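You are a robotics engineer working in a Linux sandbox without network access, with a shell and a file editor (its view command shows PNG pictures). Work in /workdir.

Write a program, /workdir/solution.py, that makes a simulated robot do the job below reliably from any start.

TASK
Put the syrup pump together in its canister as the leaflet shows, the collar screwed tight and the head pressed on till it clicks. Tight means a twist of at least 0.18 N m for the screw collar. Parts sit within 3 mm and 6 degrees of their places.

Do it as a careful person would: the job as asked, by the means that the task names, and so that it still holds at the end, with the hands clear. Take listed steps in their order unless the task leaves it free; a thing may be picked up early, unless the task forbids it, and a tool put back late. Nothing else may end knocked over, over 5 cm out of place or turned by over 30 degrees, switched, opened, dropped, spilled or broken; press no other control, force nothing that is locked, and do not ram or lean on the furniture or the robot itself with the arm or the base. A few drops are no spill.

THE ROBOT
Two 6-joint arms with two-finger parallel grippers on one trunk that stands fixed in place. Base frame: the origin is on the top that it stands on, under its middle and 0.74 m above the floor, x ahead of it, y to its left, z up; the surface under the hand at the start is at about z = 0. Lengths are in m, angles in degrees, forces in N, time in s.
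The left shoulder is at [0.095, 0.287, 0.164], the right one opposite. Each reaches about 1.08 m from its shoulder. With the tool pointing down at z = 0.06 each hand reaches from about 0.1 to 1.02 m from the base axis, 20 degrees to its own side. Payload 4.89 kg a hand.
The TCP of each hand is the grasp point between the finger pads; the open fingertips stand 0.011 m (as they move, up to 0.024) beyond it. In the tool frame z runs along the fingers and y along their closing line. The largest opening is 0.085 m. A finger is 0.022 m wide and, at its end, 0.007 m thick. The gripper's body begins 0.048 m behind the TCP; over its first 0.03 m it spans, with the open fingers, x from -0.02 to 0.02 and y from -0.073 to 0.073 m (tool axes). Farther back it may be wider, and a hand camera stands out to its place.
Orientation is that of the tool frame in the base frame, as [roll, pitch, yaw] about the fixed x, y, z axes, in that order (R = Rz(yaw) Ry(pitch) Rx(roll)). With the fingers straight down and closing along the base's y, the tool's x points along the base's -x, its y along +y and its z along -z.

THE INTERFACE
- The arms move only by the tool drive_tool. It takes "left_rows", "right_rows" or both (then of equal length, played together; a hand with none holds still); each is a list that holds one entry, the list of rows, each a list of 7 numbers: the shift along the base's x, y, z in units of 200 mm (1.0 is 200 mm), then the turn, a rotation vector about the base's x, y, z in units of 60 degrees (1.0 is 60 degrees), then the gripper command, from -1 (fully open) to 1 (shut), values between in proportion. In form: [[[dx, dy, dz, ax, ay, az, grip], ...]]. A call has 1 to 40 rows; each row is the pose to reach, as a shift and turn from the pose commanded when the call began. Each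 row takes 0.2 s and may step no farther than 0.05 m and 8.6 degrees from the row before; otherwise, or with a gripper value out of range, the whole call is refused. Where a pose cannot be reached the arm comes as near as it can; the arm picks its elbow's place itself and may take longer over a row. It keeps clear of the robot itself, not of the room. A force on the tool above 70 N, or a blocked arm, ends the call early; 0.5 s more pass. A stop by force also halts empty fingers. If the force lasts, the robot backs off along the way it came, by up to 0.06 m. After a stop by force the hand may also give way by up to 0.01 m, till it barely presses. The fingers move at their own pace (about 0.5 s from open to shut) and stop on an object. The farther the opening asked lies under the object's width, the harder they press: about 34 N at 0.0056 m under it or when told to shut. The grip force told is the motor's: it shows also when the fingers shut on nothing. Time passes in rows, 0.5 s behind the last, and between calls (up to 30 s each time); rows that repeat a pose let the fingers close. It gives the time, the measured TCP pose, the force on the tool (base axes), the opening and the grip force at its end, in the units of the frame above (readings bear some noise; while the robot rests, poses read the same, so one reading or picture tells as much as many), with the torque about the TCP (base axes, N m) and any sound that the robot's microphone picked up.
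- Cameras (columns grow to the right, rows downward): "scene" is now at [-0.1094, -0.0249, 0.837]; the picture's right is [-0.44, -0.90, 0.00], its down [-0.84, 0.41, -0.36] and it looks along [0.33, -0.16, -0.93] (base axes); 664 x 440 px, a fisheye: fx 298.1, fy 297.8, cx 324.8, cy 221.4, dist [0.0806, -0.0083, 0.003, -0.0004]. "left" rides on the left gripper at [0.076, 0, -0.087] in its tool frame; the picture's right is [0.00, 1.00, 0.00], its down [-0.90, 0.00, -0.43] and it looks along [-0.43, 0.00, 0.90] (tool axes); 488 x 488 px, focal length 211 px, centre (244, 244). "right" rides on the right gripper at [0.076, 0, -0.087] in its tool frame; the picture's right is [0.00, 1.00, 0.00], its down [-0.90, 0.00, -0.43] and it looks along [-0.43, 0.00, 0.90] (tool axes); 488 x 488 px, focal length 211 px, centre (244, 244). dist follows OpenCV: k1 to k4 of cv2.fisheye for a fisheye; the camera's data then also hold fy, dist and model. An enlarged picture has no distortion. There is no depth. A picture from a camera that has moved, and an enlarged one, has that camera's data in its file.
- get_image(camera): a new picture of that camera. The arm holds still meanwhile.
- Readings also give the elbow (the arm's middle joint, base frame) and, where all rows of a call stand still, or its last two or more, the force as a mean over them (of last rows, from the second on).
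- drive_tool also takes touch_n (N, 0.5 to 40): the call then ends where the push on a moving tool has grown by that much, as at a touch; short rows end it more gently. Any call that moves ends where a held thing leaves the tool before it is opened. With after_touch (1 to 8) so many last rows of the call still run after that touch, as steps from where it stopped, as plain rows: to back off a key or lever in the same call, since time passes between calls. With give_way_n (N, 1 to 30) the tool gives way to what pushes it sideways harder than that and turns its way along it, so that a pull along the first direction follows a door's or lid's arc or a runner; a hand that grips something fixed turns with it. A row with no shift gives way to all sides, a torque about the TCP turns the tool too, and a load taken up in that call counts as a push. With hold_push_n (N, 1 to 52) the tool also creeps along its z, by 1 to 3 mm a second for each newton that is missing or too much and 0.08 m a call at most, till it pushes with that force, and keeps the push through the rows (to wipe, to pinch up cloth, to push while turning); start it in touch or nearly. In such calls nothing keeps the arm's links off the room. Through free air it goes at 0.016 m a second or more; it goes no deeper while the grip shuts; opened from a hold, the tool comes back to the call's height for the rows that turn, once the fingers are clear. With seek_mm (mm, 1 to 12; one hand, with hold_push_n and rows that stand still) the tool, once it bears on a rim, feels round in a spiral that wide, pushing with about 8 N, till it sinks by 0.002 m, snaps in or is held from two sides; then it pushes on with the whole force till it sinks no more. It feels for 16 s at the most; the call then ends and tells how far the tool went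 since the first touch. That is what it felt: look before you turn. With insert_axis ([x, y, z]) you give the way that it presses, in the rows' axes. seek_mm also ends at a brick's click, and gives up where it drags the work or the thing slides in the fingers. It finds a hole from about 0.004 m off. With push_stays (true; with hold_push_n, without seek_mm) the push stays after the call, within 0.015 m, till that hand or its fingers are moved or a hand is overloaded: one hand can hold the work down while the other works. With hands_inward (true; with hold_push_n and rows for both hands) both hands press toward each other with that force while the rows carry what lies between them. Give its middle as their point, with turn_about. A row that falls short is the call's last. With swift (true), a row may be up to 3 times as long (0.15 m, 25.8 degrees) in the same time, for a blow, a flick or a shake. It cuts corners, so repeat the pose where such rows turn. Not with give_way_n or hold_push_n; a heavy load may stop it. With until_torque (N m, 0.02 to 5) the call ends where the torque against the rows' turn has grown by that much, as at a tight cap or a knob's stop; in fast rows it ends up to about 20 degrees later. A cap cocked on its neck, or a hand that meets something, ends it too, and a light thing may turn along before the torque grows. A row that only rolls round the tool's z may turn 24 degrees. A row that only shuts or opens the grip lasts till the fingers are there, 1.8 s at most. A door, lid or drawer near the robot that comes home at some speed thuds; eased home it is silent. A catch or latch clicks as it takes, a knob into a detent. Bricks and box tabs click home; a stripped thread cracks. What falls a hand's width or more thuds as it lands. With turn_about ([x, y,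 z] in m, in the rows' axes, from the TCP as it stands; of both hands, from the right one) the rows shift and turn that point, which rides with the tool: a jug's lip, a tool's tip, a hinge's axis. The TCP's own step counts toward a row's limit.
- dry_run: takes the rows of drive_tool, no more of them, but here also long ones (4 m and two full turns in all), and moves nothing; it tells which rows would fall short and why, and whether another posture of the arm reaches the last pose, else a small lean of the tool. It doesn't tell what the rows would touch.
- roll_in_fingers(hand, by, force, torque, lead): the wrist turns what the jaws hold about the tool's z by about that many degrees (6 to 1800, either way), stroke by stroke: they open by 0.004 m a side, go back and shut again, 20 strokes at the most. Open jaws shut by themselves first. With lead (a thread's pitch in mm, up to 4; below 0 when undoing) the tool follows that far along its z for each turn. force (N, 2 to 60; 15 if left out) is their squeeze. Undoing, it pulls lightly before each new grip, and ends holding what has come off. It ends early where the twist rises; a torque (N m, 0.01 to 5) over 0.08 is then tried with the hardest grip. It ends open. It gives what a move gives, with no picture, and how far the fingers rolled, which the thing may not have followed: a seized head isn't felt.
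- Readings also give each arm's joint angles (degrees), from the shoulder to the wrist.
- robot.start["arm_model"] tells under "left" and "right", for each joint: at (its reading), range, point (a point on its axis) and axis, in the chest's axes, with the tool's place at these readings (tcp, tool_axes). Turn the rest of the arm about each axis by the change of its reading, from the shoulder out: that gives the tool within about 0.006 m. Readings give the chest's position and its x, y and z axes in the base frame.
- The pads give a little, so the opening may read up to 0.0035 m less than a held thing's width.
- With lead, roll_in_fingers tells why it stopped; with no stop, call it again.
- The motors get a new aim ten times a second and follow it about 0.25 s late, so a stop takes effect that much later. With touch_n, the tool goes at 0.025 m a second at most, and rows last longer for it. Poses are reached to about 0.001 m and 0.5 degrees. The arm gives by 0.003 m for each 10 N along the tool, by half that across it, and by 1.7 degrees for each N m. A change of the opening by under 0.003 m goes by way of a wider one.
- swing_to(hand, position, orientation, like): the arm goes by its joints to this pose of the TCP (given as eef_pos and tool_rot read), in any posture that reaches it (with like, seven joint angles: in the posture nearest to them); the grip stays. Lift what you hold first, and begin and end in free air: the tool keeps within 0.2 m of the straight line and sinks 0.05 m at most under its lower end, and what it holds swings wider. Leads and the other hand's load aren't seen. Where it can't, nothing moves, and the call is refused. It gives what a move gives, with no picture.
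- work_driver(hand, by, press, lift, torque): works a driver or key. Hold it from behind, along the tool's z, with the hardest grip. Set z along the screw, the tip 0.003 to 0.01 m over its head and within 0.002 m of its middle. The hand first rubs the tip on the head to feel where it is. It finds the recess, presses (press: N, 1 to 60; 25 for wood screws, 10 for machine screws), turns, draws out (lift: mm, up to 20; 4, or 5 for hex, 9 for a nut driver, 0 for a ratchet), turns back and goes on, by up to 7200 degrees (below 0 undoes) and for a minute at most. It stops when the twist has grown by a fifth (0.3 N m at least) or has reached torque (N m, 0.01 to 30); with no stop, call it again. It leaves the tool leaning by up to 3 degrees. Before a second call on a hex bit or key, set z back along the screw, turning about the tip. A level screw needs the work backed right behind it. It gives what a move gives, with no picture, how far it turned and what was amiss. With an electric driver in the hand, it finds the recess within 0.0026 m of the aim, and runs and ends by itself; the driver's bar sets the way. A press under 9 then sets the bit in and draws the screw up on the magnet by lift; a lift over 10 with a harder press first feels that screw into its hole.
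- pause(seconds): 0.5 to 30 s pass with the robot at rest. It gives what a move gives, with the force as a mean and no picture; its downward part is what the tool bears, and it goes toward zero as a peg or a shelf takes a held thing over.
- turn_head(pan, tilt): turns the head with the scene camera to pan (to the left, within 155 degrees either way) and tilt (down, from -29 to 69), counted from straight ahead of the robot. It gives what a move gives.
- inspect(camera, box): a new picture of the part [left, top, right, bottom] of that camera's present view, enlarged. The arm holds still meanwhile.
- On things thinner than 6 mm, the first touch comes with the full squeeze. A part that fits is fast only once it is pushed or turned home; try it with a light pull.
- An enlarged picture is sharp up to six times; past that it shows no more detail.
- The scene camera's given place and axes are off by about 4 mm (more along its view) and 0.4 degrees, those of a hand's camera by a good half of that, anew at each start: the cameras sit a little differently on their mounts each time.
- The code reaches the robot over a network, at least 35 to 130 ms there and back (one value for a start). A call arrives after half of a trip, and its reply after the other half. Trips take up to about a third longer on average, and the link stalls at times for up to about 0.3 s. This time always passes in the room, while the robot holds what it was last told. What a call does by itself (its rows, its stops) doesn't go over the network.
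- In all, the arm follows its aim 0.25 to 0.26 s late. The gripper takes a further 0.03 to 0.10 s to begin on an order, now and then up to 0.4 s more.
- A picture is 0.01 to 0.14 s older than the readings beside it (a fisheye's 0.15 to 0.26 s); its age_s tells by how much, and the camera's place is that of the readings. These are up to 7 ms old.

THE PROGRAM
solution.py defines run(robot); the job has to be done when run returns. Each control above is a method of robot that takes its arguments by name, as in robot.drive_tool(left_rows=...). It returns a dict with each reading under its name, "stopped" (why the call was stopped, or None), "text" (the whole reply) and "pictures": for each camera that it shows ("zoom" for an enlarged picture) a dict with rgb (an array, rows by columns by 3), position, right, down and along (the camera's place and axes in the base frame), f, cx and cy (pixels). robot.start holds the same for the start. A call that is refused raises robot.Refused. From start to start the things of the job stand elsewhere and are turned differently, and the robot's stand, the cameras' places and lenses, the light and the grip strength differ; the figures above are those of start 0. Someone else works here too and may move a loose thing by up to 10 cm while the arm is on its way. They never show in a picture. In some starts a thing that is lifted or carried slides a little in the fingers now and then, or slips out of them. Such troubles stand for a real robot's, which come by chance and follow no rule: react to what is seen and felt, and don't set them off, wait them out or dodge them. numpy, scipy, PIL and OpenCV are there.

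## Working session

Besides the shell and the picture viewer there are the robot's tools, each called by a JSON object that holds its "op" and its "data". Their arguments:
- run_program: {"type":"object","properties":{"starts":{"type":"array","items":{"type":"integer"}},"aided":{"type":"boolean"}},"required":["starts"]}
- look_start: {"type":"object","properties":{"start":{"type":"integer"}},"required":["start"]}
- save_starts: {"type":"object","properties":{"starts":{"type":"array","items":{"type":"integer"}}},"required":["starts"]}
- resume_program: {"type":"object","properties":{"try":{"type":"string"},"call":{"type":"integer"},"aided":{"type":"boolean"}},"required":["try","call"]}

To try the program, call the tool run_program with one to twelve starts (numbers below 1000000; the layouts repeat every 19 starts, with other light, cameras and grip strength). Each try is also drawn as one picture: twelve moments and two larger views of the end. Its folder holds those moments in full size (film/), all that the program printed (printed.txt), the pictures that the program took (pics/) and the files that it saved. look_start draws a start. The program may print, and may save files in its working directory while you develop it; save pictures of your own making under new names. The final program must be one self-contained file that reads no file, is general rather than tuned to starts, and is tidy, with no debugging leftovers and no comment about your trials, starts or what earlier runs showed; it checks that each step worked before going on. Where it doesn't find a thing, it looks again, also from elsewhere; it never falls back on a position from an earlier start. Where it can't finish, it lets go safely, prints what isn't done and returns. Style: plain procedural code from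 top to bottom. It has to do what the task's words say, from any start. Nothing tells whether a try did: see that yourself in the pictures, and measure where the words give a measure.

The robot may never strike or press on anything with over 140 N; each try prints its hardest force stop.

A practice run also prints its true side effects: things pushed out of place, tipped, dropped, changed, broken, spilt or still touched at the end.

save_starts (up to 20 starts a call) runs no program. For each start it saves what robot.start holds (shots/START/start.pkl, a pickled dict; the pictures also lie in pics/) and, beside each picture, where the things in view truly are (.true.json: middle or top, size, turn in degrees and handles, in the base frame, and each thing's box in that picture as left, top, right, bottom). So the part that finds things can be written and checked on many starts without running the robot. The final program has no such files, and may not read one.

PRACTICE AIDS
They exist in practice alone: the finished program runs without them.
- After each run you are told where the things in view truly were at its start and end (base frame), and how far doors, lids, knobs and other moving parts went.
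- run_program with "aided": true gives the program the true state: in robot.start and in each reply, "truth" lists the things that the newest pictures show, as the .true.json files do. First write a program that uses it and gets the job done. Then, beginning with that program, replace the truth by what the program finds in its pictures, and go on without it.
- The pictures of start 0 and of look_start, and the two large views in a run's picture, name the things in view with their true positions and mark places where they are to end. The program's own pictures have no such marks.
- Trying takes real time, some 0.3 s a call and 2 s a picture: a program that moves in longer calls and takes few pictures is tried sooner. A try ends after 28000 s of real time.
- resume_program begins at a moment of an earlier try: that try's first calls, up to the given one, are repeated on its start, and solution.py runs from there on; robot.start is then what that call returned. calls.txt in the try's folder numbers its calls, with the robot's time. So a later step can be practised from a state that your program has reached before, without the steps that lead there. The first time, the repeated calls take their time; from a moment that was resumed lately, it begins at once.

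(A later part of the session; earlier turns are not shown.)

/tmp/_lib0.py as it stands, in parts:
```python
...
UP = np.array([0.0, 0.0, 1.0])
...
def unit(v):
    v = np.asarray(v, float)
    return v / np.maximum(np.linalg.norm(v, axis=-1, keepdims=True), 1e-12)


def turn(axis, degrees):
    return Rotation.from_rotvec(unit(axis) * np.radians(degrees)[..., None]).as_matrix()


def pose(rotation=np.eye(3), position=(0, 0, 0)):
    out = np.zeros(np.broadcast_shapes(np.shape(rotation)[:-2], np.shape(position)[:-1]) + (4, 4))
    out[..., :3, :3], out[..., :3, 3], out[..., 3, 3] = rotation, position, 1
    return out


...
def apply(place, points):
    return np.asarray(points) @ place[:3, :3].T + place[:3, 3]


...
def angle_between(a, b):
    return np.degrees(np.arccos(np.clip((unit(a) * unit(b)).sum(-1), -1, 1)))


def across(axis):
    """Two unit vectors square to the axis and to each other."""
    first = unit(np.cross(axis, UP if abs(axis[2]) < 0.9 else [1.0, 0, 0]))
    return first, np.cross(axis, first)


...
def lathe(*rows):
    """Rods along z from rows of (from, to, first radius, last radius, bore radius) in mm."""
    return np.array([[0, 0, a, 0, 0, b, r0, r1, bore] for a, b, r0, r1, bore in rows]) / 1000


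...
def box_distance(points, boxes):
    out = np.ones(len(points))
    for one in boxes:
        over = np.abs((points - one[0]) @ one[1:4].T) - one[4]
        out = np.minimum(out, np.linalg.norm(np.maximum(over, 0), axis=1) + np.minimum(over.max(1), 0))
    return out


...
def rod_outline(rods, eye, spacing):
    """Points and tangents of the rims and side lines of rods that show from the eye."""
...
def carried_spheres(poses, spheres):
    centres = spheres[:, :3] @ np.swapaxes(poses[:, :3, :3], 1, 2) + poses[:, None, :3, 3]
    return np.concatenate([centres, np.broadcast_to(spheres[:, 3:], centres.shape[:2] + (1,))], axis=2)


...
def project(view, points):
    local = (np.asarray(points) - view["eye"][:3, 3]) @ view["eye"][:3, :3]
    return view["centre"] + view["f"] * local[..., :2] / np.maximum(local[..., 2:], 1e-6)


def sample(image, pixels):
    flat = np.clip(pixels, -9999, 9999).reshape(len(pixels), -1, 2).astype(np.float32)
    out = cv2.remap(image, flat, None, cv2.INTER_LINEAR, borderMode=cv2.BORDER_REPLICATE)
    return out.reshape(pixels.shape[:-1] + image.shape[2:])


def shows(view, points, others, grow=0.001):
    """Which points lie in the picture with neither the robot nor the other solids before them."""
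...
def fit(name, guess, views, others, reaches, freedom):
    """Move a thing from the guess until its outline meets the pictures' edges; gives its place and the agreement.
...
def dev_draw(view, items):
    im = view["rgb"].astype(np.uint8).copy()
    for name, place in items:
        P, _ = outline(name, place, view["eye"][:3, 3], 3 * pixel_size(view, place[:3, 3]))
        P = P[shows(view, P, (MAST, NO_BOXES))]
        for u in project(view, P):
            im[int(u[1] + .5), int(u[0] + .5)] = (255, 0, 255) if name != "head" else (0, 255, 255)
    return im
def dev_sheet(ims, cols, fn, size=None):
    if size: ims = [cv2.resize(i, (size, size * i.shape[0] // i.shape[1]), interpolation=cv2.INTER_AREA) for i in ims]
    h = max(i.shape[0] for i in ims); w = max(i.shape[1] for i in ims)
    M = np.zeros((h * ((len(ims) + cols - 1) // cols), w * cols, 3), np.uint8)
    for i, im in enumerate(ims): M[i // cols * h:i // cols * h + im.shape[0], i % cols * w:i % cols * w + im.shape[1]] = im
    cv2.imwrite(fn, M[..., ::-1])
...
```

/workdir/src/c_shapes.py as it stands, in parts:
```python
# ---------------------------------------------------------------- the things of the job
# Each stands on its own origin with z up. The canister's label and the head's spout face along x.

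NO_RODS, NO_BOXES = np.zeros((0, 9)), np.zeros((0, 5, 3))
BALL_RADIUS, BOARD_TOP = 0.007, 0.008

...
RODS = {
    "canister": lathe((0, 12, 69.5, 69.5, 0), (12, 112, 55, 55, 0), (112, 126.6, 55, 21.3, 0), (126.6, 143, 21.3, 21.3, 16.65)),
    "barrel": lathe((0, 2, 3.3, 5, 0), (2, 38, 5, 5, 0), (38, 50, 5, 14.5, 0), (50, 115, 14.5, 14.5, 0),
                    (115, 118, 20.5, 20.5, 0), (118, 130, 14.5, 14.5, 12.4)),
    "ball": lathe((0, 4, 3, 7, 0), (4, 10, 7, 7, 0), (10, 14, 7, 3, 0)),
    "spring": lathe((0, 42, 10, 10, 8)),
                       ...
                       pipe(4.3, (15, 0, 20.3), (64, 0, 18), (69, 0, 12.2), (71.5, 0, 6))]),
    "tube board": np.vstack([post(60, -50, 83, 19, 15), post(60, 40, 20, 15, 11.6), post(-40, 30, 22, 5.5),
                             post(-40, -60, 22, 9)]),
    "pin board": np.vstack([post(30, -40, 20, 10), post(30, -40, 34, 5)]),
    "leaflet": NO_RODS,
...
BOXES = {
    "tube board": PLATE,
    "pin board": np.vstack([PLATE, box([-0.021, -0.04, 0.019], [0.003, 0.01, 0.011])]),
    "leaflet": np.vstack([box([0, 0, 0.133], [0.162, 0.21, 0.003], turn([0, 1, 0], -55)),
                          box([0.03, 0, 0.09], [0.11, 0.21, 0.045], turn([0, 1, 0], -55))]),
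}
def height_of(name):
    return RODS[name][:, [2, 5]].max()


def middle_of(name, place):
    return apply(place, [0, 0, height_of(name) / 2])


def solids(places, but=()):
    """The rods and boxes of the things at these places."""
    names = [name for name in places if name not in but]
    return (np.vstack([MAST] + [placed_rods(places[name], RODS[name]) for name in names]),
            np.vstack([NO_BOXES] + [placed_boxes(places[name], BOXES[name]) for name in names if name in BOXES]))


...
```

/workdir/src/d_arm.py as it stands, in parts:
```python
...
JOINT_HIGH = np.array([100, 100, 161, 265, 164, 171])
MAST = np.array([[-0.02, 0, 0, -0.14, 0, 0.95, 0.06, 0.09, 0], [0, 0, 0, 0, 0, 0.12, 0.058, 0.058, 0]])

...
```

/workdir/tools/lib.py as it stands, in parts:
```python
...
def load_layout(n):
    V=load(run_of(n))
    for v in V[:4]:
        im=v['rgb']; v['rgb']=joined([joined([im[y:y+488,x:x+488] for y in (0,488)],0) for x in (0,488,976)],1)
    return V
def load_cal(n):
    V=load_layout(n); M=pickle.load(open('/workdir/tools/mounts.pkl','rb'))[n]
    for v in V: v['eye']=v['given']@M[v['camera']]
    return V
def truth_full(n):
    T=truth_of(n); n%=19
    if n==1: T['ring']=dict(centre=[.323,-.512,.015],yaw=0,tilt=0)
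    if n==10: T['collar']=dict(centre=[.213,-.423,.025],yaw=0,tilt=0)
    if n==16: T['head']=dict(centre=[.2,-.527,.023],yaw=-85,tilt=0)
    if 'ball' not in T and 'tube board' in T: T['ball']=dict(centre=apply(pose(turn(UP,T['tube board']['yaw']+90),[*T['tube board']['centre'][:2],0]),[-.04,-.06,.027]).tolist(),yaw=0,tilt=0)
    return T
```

View /tmp/a.png

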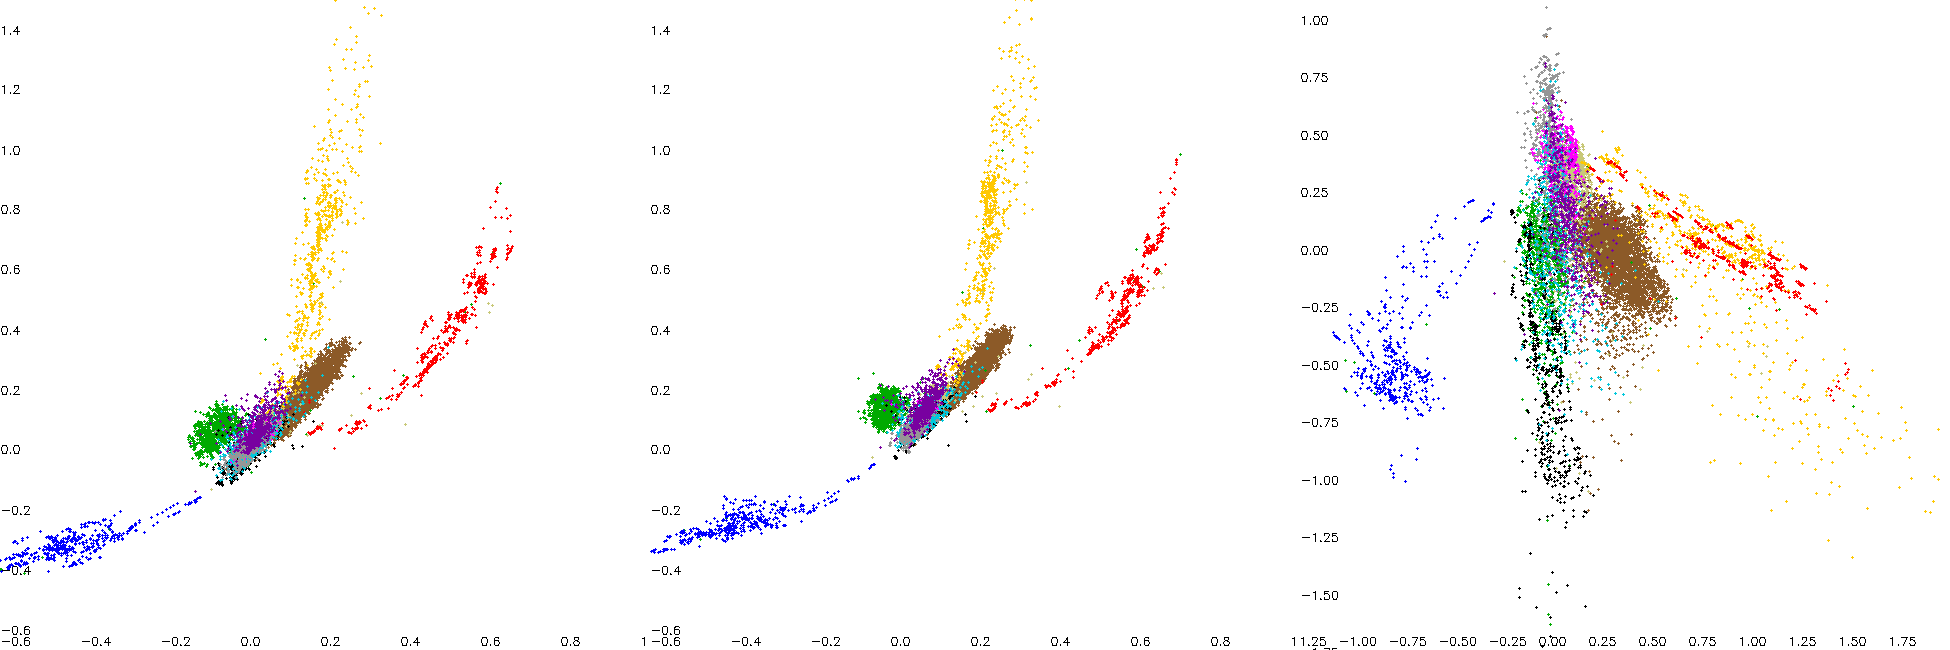

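```bash
cd /workdir; python3 - <<'E'
import sys; sys.path.insert(0,'/workdir/tools'); from lib import *
ims=[]
for n in (0,4,11):
    V=load_layout(n); ims+=[dev_draw(v,[]) for t in ('spring','ball','label') for v in V if v['tag']==t]
dev_sheet(ims,5,'/tmp/a.png',380)
E
```

```text
(no output)
```

View /tmp/a.png

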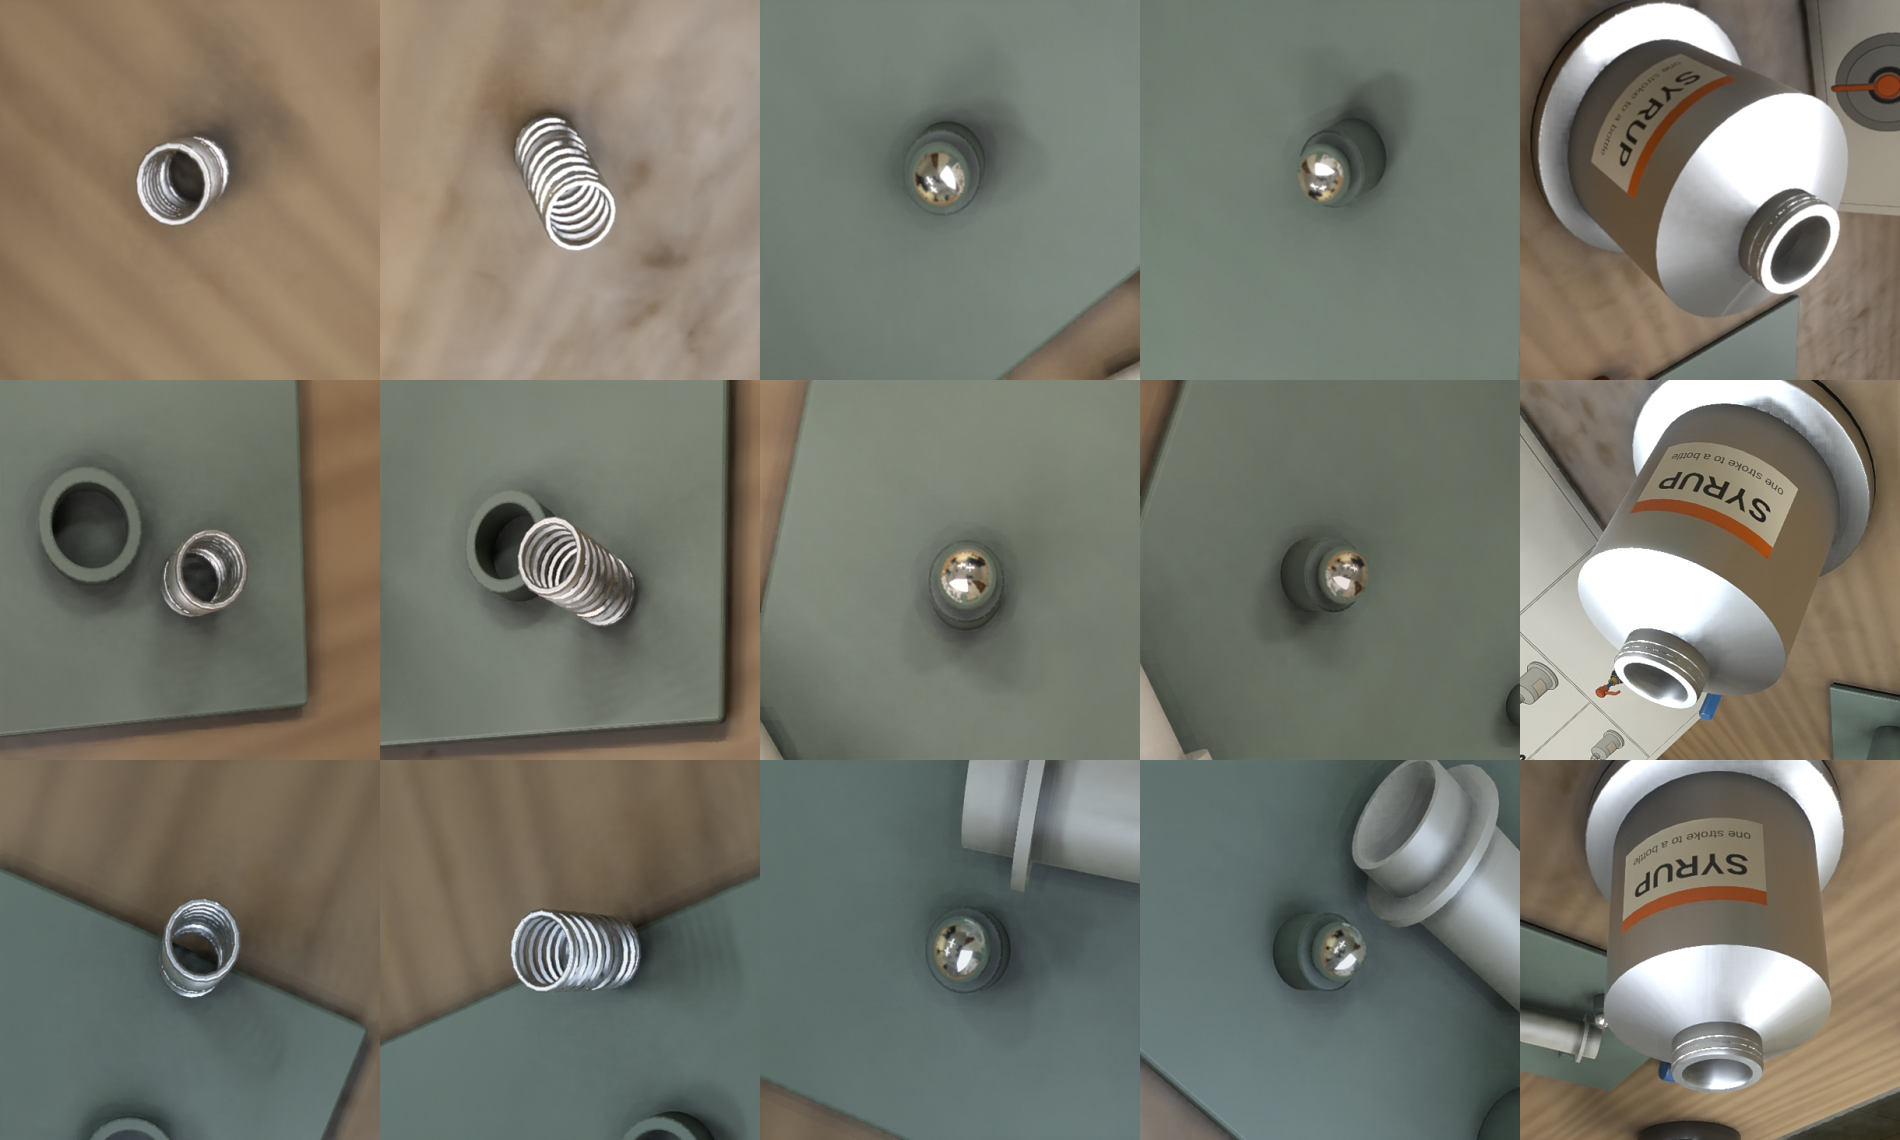

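```bash
cd /workdir; cat > src/h_find.py <<'E'


# ---------------------------------------------------------------- finding things in pictures

MATERIAL = {"canister": "white", "leaflet": "white", "tube board": "green", "pin board": "green", "head": "orange",
            "plunger": "blue", "ring": "yellow", "barrel": "white", "collar": "black", "spring": "steel", "ball": "steel"}
RESTING_TILTS = {"barrel": (85, 180), "spring": (0, 90), "plunger": (0, 95), "collar": (0, 90, 180), "ring": (0, 90),
                 "head": (0, 75, 180, -75)}


def ramp(values, none, full):
    return np.clip((values - none) / (full - none), 0, 1)


def likeness(view, material):
    """How much each pixel looks like the material, from 0 to 1."""
    if material not in view:
        r, g, b = np.moveaxis(np.log(cv2.GaussianBlur(view["rgb"], (0, 0), 0.8) + 12), 2, 0)
        red, yellow, bright = r - g, g - b, g - np.median(g[::4, ::4])
        green = ramp(yellow - 1.3 * red, 0.07, 0.13) * ramp(red, 0.04, 0)
        grey = ramp(abs(r - b), 0.3, 0.17) * (1 - green)
        glitter = cv2.morphologyEx(g, cv2.MORPH_TOPHAT, np.ones((2 * int(view["f"] / 250) + 3,) * 2))
        view.update(green=green, white=grey * ramp(bright, 0, 0.25), black=grey * ramp(bright, -0.1, -0.6),
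                    blue=ramp(b - r, 0.25, 0.45), orange=ramp(red - 0.4 * yellow, 0.13, 0.22),
                    yellow=ramp(yellow - 1.3 * red, 0.1, 0.25) * ramp(yellow, 0.22, 0.35),
                    steel=cv2.dilate(grey * ramp(glitter, 0.15, 0.5), np.ones((2 * int(view["f"] / 500) + 1,) * 2)))
    return view[material]


def probes(name):
    """Points of a thing that show its colour, and their weights; a negative weight marks a point beside it."""
    if name in BOXES:
        middle, x, y, z, half = BOXES[name][0]
        points = np.array([middle + i * half[0] * x + j * half[1] * y + half[2] * z
                           for i in np.linspace(-0.97, 0.97, 7) for j in np.linspace(-0.97, 0.97, 7)])
        return np.vstack([points, points[:7] - [0.02, 0, 0]]), np.repeat([1 / 49, -0.07 * (name == "leaflet")], [49, 7])
    rods = lathe((11, 12, 78, 78, 0), (113, 124, 63, 35, 0)) if name == "canister" else RODS[name]
    points = []
    for rod in rods:
        u, v = across(unit(rod[3:6] - rod[:3]))
        count = int(np.linalg.norm(rod[3:6] - rod[:3]) / 0.003 + rod[6] / 0.002)
        for k, share in enumerate(np.linspace(0.05, 0.95, count)):
            radius = 0.82 * (rod[6] + share * (rod[7] - rod[6]))
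            points.append(rod[:3] + share * (rod[3:6] - rod[:3]) + radius * (np.cos(2.4 * k) * u + np.sin(2.4 * k) * v))
    return np.array(points), np.full(len(points), 1 / len(points))


def colour_share(name, places, views, others):
    """For places near each other, how much of the thing would have its colour in the pictures."""
    points, weights = probes(name)
    points = carried_spheres(places, np.insert(points, 3, 0, axis=1))[..., :3]
    total, count = 0, 0.3
    for view in views:
        shown = shows(view, points[len(places) // 2], others)
        shown = shown if len(places) == 1 else np.full(len(weights), shown.mean())
        total = total + sample(likeness(view, MATERIAL[name]), project(view, points)) @ (weights * shown)
        count += np.maximum(weights, 0) @ shown
    return total / count


def colour_spots(name, views, others, low, high):
    """The spots between two corners of the table where the thing's colour gathers, the best first."""
    points, _ = probes(name)
    size = np.linalg.norm(points - points.mean(0), axis=1).mean()
    height = np.ptp(points @ turn([1, 0, 0], RESTING_TILTS.get(name, [0])[0])[2]) / 2
    heights = {"canister": [0.118], "leaflet": [0.133], "ball": [0.011, 0.027]}.get(name, [0.013, height + 0.004])
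    step = np.clip(size / 5, 0.003, 0.01)
    grid = np.stack(np.meshgrid(np.arange(low[0], high[0], step), np.arange(low[1], high[1], step), heights), -1)
    values = np.array([sample(likeness(view, MATERIAL[name]), project(view, grid)) for view in views])
    shown = np.zeros(values.shape, bool)
    likely = values.max(0) > 0.3
    for k, view in enumerate(views):
        shown[k][likely] = np.concatenate([shows(view, part, others, 0.004) for part in np.array_split(grid[likely], 9)])
    worth = (values * shown).sum(0) / (shown.sum(0) + 0.7)
    worth = np.atleast_3d(cv2.GaussianBlur(worth ** 2, (0, 0), 0.4 * size / step))
    spots = []
    while len(spots) < 4 and worth.max() > max([0.005] + [0.3 * best for _, best in spots]):
        spots.append((grid[np.unravel_index(worth.argmax(), worth.shape)], worth.max()))
        worth[np.linalg.norm((grid - spots[-1][0])[..., :2], axis=-1) < 1.5 * size + 0.01] = 0
    return [spot for spot, _ in spots], size


def resting_guesses(name, spot, size, views, others):
    """For each way that the thing can rest, the places round a spot that suit its colour best."""
    points, _ = probes(name)
    rims, _ = rod_outline(RODS[name], np.array([9.0, 0, 0]), 0.002) if name not in BOXES else (np.zeros((1, 3)), None)
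    steps = np.linspace(-0.5 * size, 0.5 * size, 11)
    floors = [0, BOARD_TOP, TEE[2]] if name == "ball" else [0, BOARD_TOP] if name in RESTING_TILTS else [0]
    shifts = np.stack(np.meshgrid(steps, steps, floors), -1).reshape(-1, 3) + [*spot[:2], -0.001]
    guesses = []
    for tilt in RESTING_TILTS.get(name, [0]):
        yaws = range(0, 360, 10) if tilt % 180 or name == "head" or name in BOXES else [0]
        found = []
        for yaw in range(-40, 41, 5) if name == "leaflet" else yaws:
            rotation = turn(UP, yaw) @ turn([1, 0, 0], tilt)
            places = pose(rotation, shifts - [*(rotation @ points.mean(0))[:2], (rims @ rotation[2]).min()])
            shares = colour_share(name, places, views, others)
            found.append((shares.max(), places[shares.argmax()]))
        share, place = max(found, key=lambda one: one[0])
        turns = range(0, 360, 90) if "board" in name else [0]
        guesses += [(share, place @ pose(turn(UP, angle))) for angle in turns]
    return guesses


def freedom_of(name):
    if name in RESTING_TILTS:
        return [0.006, 0.006, 0.004, 10, 10, 10]
    return [0.003, 0.003, 0.002, 0.01, 0.01, 0.01] if name == "ball" else [0.02, 0.02, 0.001, 0.01, 0.01, 8]


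def search(name, views, others, low, high):
    """The best place for the thing between two corners of the table, and how sure it is."""
    spots, size = colour_spots(name, views, others, low, high)
    guesses = [guess for spot in spots for guess in resting_guesses(name, spot, size, views, others)]
    guesses.sort(key=lambda one: -one[0])
    best = (None, 0.0)
    for share, guess in guesses[:8]:
        if share > 0.6 * guesses[0][0]:
            place, agreed = fit(name, guess, views, others, np.geomspace(min(size / 5, 0.015), 0.001, 7), freedom_of(name))
            sureness = agreed * colour_share(name, place[None], views, others)[0]
            LOG.append((round(share, 2), round(agreed, 2), round(sureness, 2), int(angle_between(place[:3, 2], UP)), middle_of(name, place)))
            best = max(best, (place, sureness), key=lambda one: one[1])
    return best
E
sed -i 's/^BALL_RADIUS, BOARD_TOP = 0.007, 0.008/BALL_RADIUS, BOARD_TOP = 0.007, 0.008\nTEE = np.array([-0.04, -0.06, 0.02])/' src/c_shapes.py; echo "LOG = []" >> src/dev_tools.py
cat > /tmp/t4.py <<'E'
import sys; sys.path.insert(0,'/workdir/tools'); from lib import *
cv2.setNumThreads(1)
for n in map(int,sys.argv[1:]):
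    V=load_cal(n)[:4]; T=truth_full(n); P={}; o=[]; t0=time.time()
    for name in MATERIAL:
        LOG.clear(); p,s=search(name,V,solids(P),(.05,-.7),(.72,.7))
        if p is None: o.append(f'{name[:4]} NONE'); continue
        P[name]=p; c=apply(p,[.029*(name=='head'),0,height_of(name)/2]) if name not in BOXES else p[:3,3]
        e=np.linalg.norm((c-T[name]['centre'])[:2 if name in BOXES else 3])*1000 if name in T else -1
        m=middle_of(name,p); alt=max([l[2] for l in LOG if np.linalg.norm(l[4]-m)>.02]+[0]); alt2=max([l[2] for l in LOG if np.linalg.norm(l[4]-m)<=.02 and l[2]<round(s,2)]+[0])
        o.append(f'{name[:3]} {e:.0f}{"!" if e>5 else ""} {s*100:.0f}/{alt*100:.0f}/{alt2*100:.0f}')
    print(n,' | '.join(o),round(time.time()-t0),flush=True); pickle.dump(P,open(f'/tmp/P{n}.pkl','wb'))
E
python3 - <<'E'
s=open('/workdir/src/c_shapes.py').read()
s=s.replace("return RODS[name][:, [2, 5]].max()","return RODS[name][:, [2, 5]].max(initial=0)")
open('/workdir/src/c_shapes.py','w').write(s)
E
export OMP_NUM_THREADS=1; (python3 /tmp/t4.py 0 1 > /tmp/o1 2>&1 &  python3 /tmp/t4.py 10 11 > /tmp/o2 2>&1; wait); cat /tmp/o1 /tmp/o2
```

```text
0 can 211! 11/9/0 | lea 0 31/12/0 | tub 1 52/25/28 | pin 0 50/50/42 | hea 2 58/14/35 | plu 8! 23/16/18 | rin 1 27/0/13 | bar 1 41/10/0 | col 1 39/13/18 | spr 19! 4/3/2 | bal 654! 3/2/0 19
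1 can 275! 10/10/0 | lea 1 27/5/0 | tub 28! 11/10/10 | pin 620! 23/16/22 | hea 2 66/12/34 | plu 4 34/13/22 | rin 1 61/0/27 | bar 322! 10/10/0 | col 1 53/17/26 | spr 2 25/0/5 | bal 171! 11/1/0 19
10 can 288! 10/9/0 | lea 1 42/0/0 | tub -1 54/22/31 | pin 600! 51/45/50 | hea 6! 26/11/20 | plu 2 56/0/0 | rin 2 34/0/13 | bar 2 47/9/0 | col 4 51/14/22 | spr 17! 5/2/3 | bal -1 7/4/0 19
11 can 352! 12/12/0 | lea 6! 26/6/0 | tub 0 54/26/29 | pin 1 49/49/38 | hea 2 58/16/31 | plu 2 25/12/24 | rin 1 60/0/21 | bar 1 43/10/0 | col 674! 17/16/14 | spr 1 30/0/11 | bal 186! 10/2/0 19
```

```bash
cd /workdir; python3 - <<'E'
import sys; sys.path.insert(0,'/workdir/tools'); from lib import *
ims=[]
for n,k in ((0,1),(10,2),(11,2)):
    v=load_cal(n)[k]; L=lambda m:likeness(v,m)
    ims+=[np.clip(v['rgb'],0,255).astype(np.uint8),(np.dstack([L('white'),L('green')*.5,L('black')])*255).astype(np.uint8),(np.dstack([np.maximum(L('orange'),L('yellow')),np.maximum(L('steel'),L('yellow')),np.maximum(L('blue'),L('steel'))])*255).astype(np.uint8)]
dev_sheet(ims,3,'/tmp/a.png',660)
E
```

```text
(no output)
```

View /tmp/a.png

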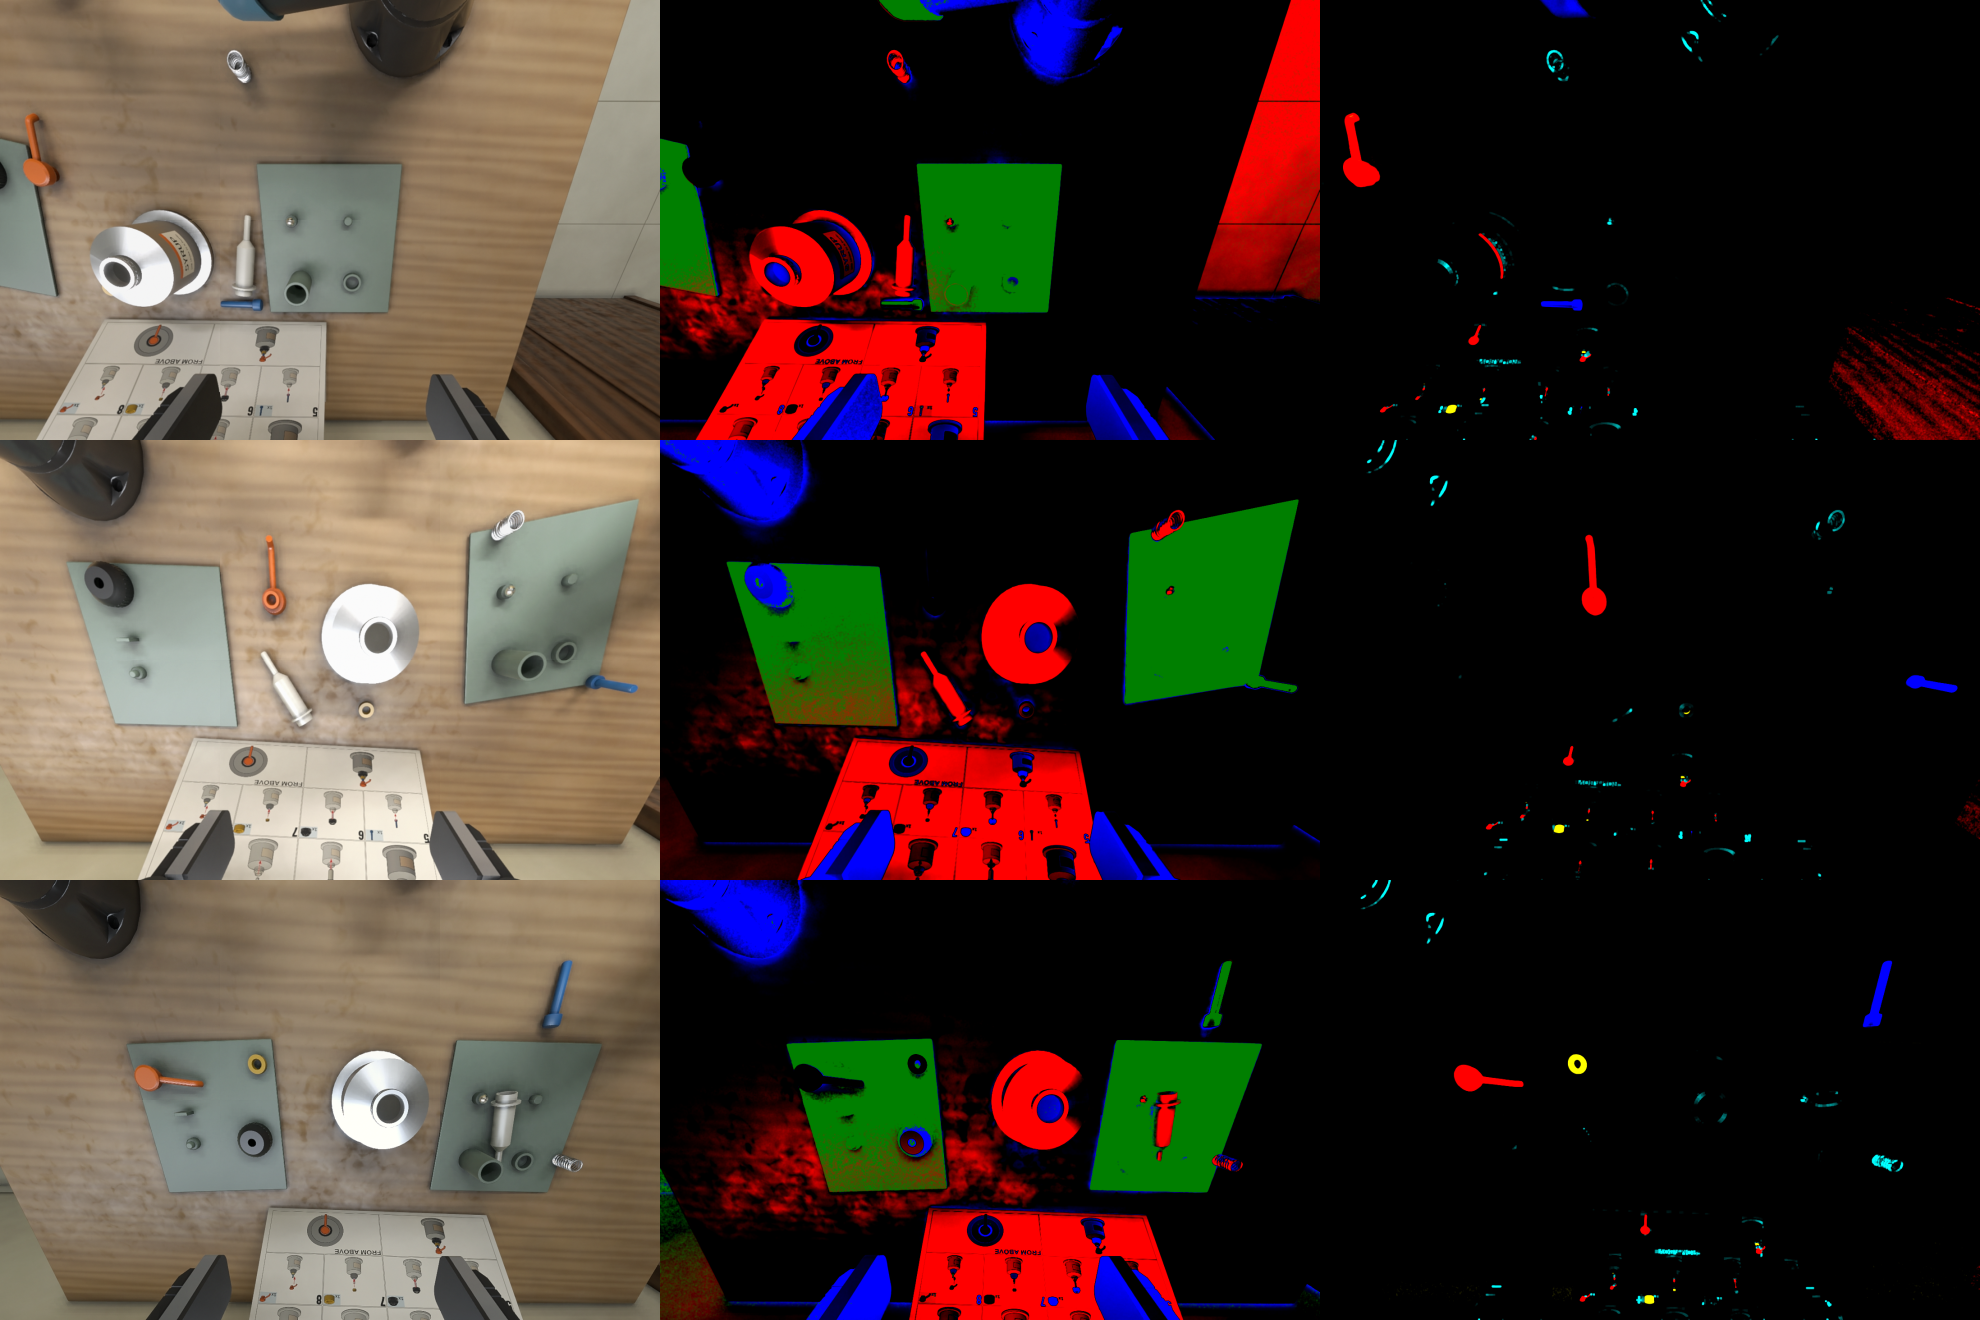

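```bash
cd /workdir; python3 - <<'E'
s=open('src/h_find.py').read()
s=s.replace('''{"canister": "white", "leaflet": "white",''','''{"leaflet": "white", "canister": "white",''')
s=s.replace('''        glitter = cv2.morphologyEx(g, cv2.MORPH_TOPHAT, np.ones((2 * int(view["f"] / 250) + 3,) * 2))
''','''        per_mm = view["f"] / view["eye"][2, 3] / 1000
        glitter = cv2.morphologyEx(g, cv2.MORPH_GRADIENT, np.ones((2 * int(1.5 * per_mm + 0.5) + 1,) * 2))
        glitter = ramp(glitter, 0.15, 0.45) * grey * ramp(g - cv2.blur(g, (int(30 * per_mm),) * 2), -0.05, 0.15)
''')
s=s.replace('''steel=cv2.dilate(grey * ramp(glitter, 0.15, 0.5), np.ones((2 * int(view["f"] / 500) + 1,) * 2)))''','''steel=cv2.morphologyEx(glitter, cv2.MORPH_CLOSE, np.ones((2 * int(4 * per_mm) + 1,) * 2)))''')
s=s.replace("ramp(red, 0.04, 0)\n","ramp(red, 0.04, 0) * ramp(b - r, 0.35, 0.25)\n")
s=s.replace('''    likely = values.max(0) > 0.3
''','''    likely = values.max(0) > 0.3
    rods, boxes = others
    likely[likely] = box_distance(grid[likely], boxes) > (0.02 if name in BOXES else 0)
    others = (rods + [0, 0, 0, 0, 0, 0, 0.003, 0.003, -1], boxes)
''')
s=s.replace('''        share, place = max(found, key=lambda one: one[0])
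        turns = range(0, 360, 90) if "board" in name else [0]
        guesses += [(share, place @ pose(turn(UP, angle))) for angle in turns]
''','''        share, place = max(found, key=lambda one: one[0])
        guesses += [(share, place @ pose(turn(UP, angle))) for angle in (range(0, 360, 90) if "board" in name else [0])]
        if name in ("barrel", "plunger", "collar") and tilt % 180:
            guesses.append(max((one for one in found if one[1][:3, 2] @ place[:3, 2] < 0), key=lambda one: one[0]))
''')
open('src/h_find.py','w').write(s)
s=open('src/d_arm.py').read()
s=s.replace('''MAST = np.array([[-0.02, 0, 0, -0.14, 0, 0.95, 0.06, 0.09, 0], [0, 0, 0, 0, 0, 0.12, 0.058, 0.058, 0]])''','''MAST = np.array([[-0.02, 0, 0, -0.14, 0, 0.95, 0.06, 0.09, 0], [0, 0, 0, 0, 0, 0.12, 0.058, 0.058, 0],
                 [0.06, 0.42, 0, 0.06, 0.42, 0.05, 0.078, 0.064, 0], [0.06, -0.42, 0, 0.06, -0.42, 0.05, 0.078, 0.064, 0]])''')
open('src/d_arm.py','w').write(s)
E
cat > /tmp/all.sh <<'E'
export OMP_NUM_THREADS=1 OPENBLAS_NUM_THREADS=1; (python3 $1 0 1 2 3 4 5 6 7 8 9 > /tmp/o1 2>&1 &  python3 $1 10 11 12 13 14 15 16 17 18 > /tmp/o2 2>&1; wait); cat /tmp/o1 /tmp/o2
E
bash /tmp/all.sh /tmp/t4.py
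```

```text
0 lea 0 33/15/0 | can 2 42/10/0 | tub 1 52/25/28 | pin 0 50/15/42 | hea 2 58/14/35 | plu 8! 23/17/20 | rin 1 40/0/18 | bar 1 41/13/0 | col 1 39/0/18 | spr 2 36/17/9 | bal 190! 16/15/0 21
1 lea 1 30/5/0 | can 2 52/10/0 | tub 28! 11/10/10 | pin 1 39/4/32 | hea 2 66/12/34 | plu 4 34/13/22 | rin 1 61/0/22 | bar 471! 13/8/0 | col 1 53/15/24 | spr 2 43/0/13 | bal 135! 19/16/0 20
2 lea 5 30/6/0 | can 2 52/12/0 | tub 1 54/23/30 | pin 0 48/7/38 | hea 1 62/11/33 | plu 2 53/0/0 | rin 7! 50/0/25 | bar 1 44/15/0 | col 686! 17/14/9 | spr 2 35/27/13 | bal 279! 23/16/17 19
3 lea 65! 18/5/0 | can 3 51/10/0 | tub 608! 27/16/23 | pin 606! 51/0/50 | hea 2 60/10/29 | plu 3 56/0/0 | rin 3 73/0/21 | bar 110! 17/14/0 | col 2 48/13/20 | spr 2 45/9/13 | bal 162! 19/18/15 19
4 lea 7! 35/5/0 | can 2 54/11/0 | tub 2 27/26/8 | pin 1 51/7/43 | hea 9! 19/11/15 | plu 1 54/0/0 | rin 2 50/0/21 | bar 525! 14/9/5 | col 245! 14/12/13 | spr 2 41/0/15 | bal 315! 26/20/13 19
5 lea 93! 7/5/0 | can 2 43/10/0 | tub 2 44/12/16 | pin 1 39/4/31 | hea 1 46/0/28 | plu 2 56/0/0 | rin 1 38/0/19 | bar 463! 13/12/0 | col 746! 15/14/12 | spr 2 45/0/18 | bal 271! 22/12/18 19
6 lea 2 40/4/0 | can 1 54/11/0 | tub 1 55/18/29 | pin 1 38/4/31 | hea 1 60/0/33 | plu 1 60/0/0 | rin 1 48/0/25 | bar 277! 18/15/0 | col 8! 20/16/0 | spr 1 34/27/10 | bal 297! 28/19/22 17
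7 lea 7! 27/6/0 | can 368! 13/11/0 | tub 551! 27/20/23 | pin -1 33/17/30 | hea 1 63/14/26 | plu 1 46/0/0 | rin 1 69/0/25 | bar 395! 14/10/0 | col 2 39/15/19 | spr 1 45/14/12 | bal 231! 23/18/16 15
8 lea 3 33/6/0 | can 1 57/13/0 | tub 1 56/17/28 | pin 20! 23/7/21 | hea 2 66/15/37 | plu 1 61/0/0 | rin 1 67/0/20 | bar 364! 18/15/0 | col 2 48/14/25 | spr 1 37/30/10 | bal 232! 25/17/0 17
9 lea 1 28/12/0 | can 2 42/11/0 | tub 1 49/23/27 | pin 1 49/10/41 | hea 5! 32/11/26 | plu 3 50/0/0 | rin 7! 30/0/23 | bar 629! 15/12/0 | col 1 40/17/22 | spr 3 34/10/13 | bal 290! 15/13/12 15
10 lea 1 43/0/0 | can 3 45/9/0 | tub -1 53/22/30 | pin 2 45/5/35 | hea 6! 28/11/22 | plu 2 56/0/0 | rin 2 34/0/13 | bar 810! 7/6/6 | col 5 46/14/22 | spr 3 31/24/0 | bal -1 21/16/0 22
11 lea 6! 26/6/0 | can 2 49/12/0 | tub 0 54/25/29 | pin 1 49/6/39 | hea 2 58/16/31 | plu 2 25/12/24 | rin 1 60/0/20 | bar 283! 15/14/0 | col 671! 17/14/12 | spr 1 45/14/12 | bal 219! 22/19/0 21
12 lea 2 40/15/0 | can 290! 14/12/0 | tub 0 43/13/25 | pin 16! 20/0/19 | hea 4 57/14/27 | plu 4 52/0/0 | rin 2 58/0/24 | bar 169! 9/8/0 | col 7! 25/0/22 | spr 1 40/17/16 | bal 267! 25/16/20 19
13 lea 7! 30/6/0 | can 1 32/13/0 | tub 2 46/21/22 | pin 1 40/6/34 | hea 2 51/16/30 | plu 2 35/0/0 | rin 11! 34/0/26 | bar 448! 12/11/0 | col 1 28/0/17 | spr 8! 42/12/14 | bal 189! 24/16/0 17
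14 lea 2 42/21/0 | can 249! 14/14/0 | tub 1 45/17/27 | pin 14! 30/7/26 | hea 2 57/16/39 | plu 1 44/0/0 | rin 1 35/0/13 | bar 437! 16/10/0 | col 1 51/16/30 | spr 2 35/21/10 | bal 308! 22/22/0 20
15 lea 5! 34/7/0 | can 2 55/11/0 | tub 1 55/14/31 | pin 16! 24/0/22 | hea 1 50/11/26 | plu 2 62/0/0 | rin 1 73/0/27 | bar 442! 15/13/0 | col 5! 18/15/16 | spr 1 30/25/12 | bal 387! 25/17/0 17
16 lea 75! 20/9/0 | can 2 60/9/0 | tub 1 55/26/29 | pin 1 56/4/47 | hea 2 56/13/30 | plu 0 60/0/0 | rin 8! 17/0/16 | bar 383! 11/9/0 | col 2 35/0/17 | spr 1 45/16/10 | bal 219! 21/15/0 16
17 lea 5 30/9/0 | can 274! 11/11/0 | tub 0 51/17/27 | pin 41! 25/0/24 | hea 3 60/10/30 | plu 3 41/0/0 | rin 9! 30/0/27 | bar 2 33/11/0 | col 9! 19/15/0 | spr 1 43/18/15 | bal 231! 20/18/0 16
18 lea 6! 26/0/0 | can 2 32/11/0 | tub 1 49/16/25 | pin 1 32/5/25 | hea 11! 39/14/26 | plu 2 44/0/0 | rin 1 55/0/19 | bar 472! 8/8/5 | col 3 27/11/18 | spr 2 34/16/13 | bal 275! 21/18/17 17
```

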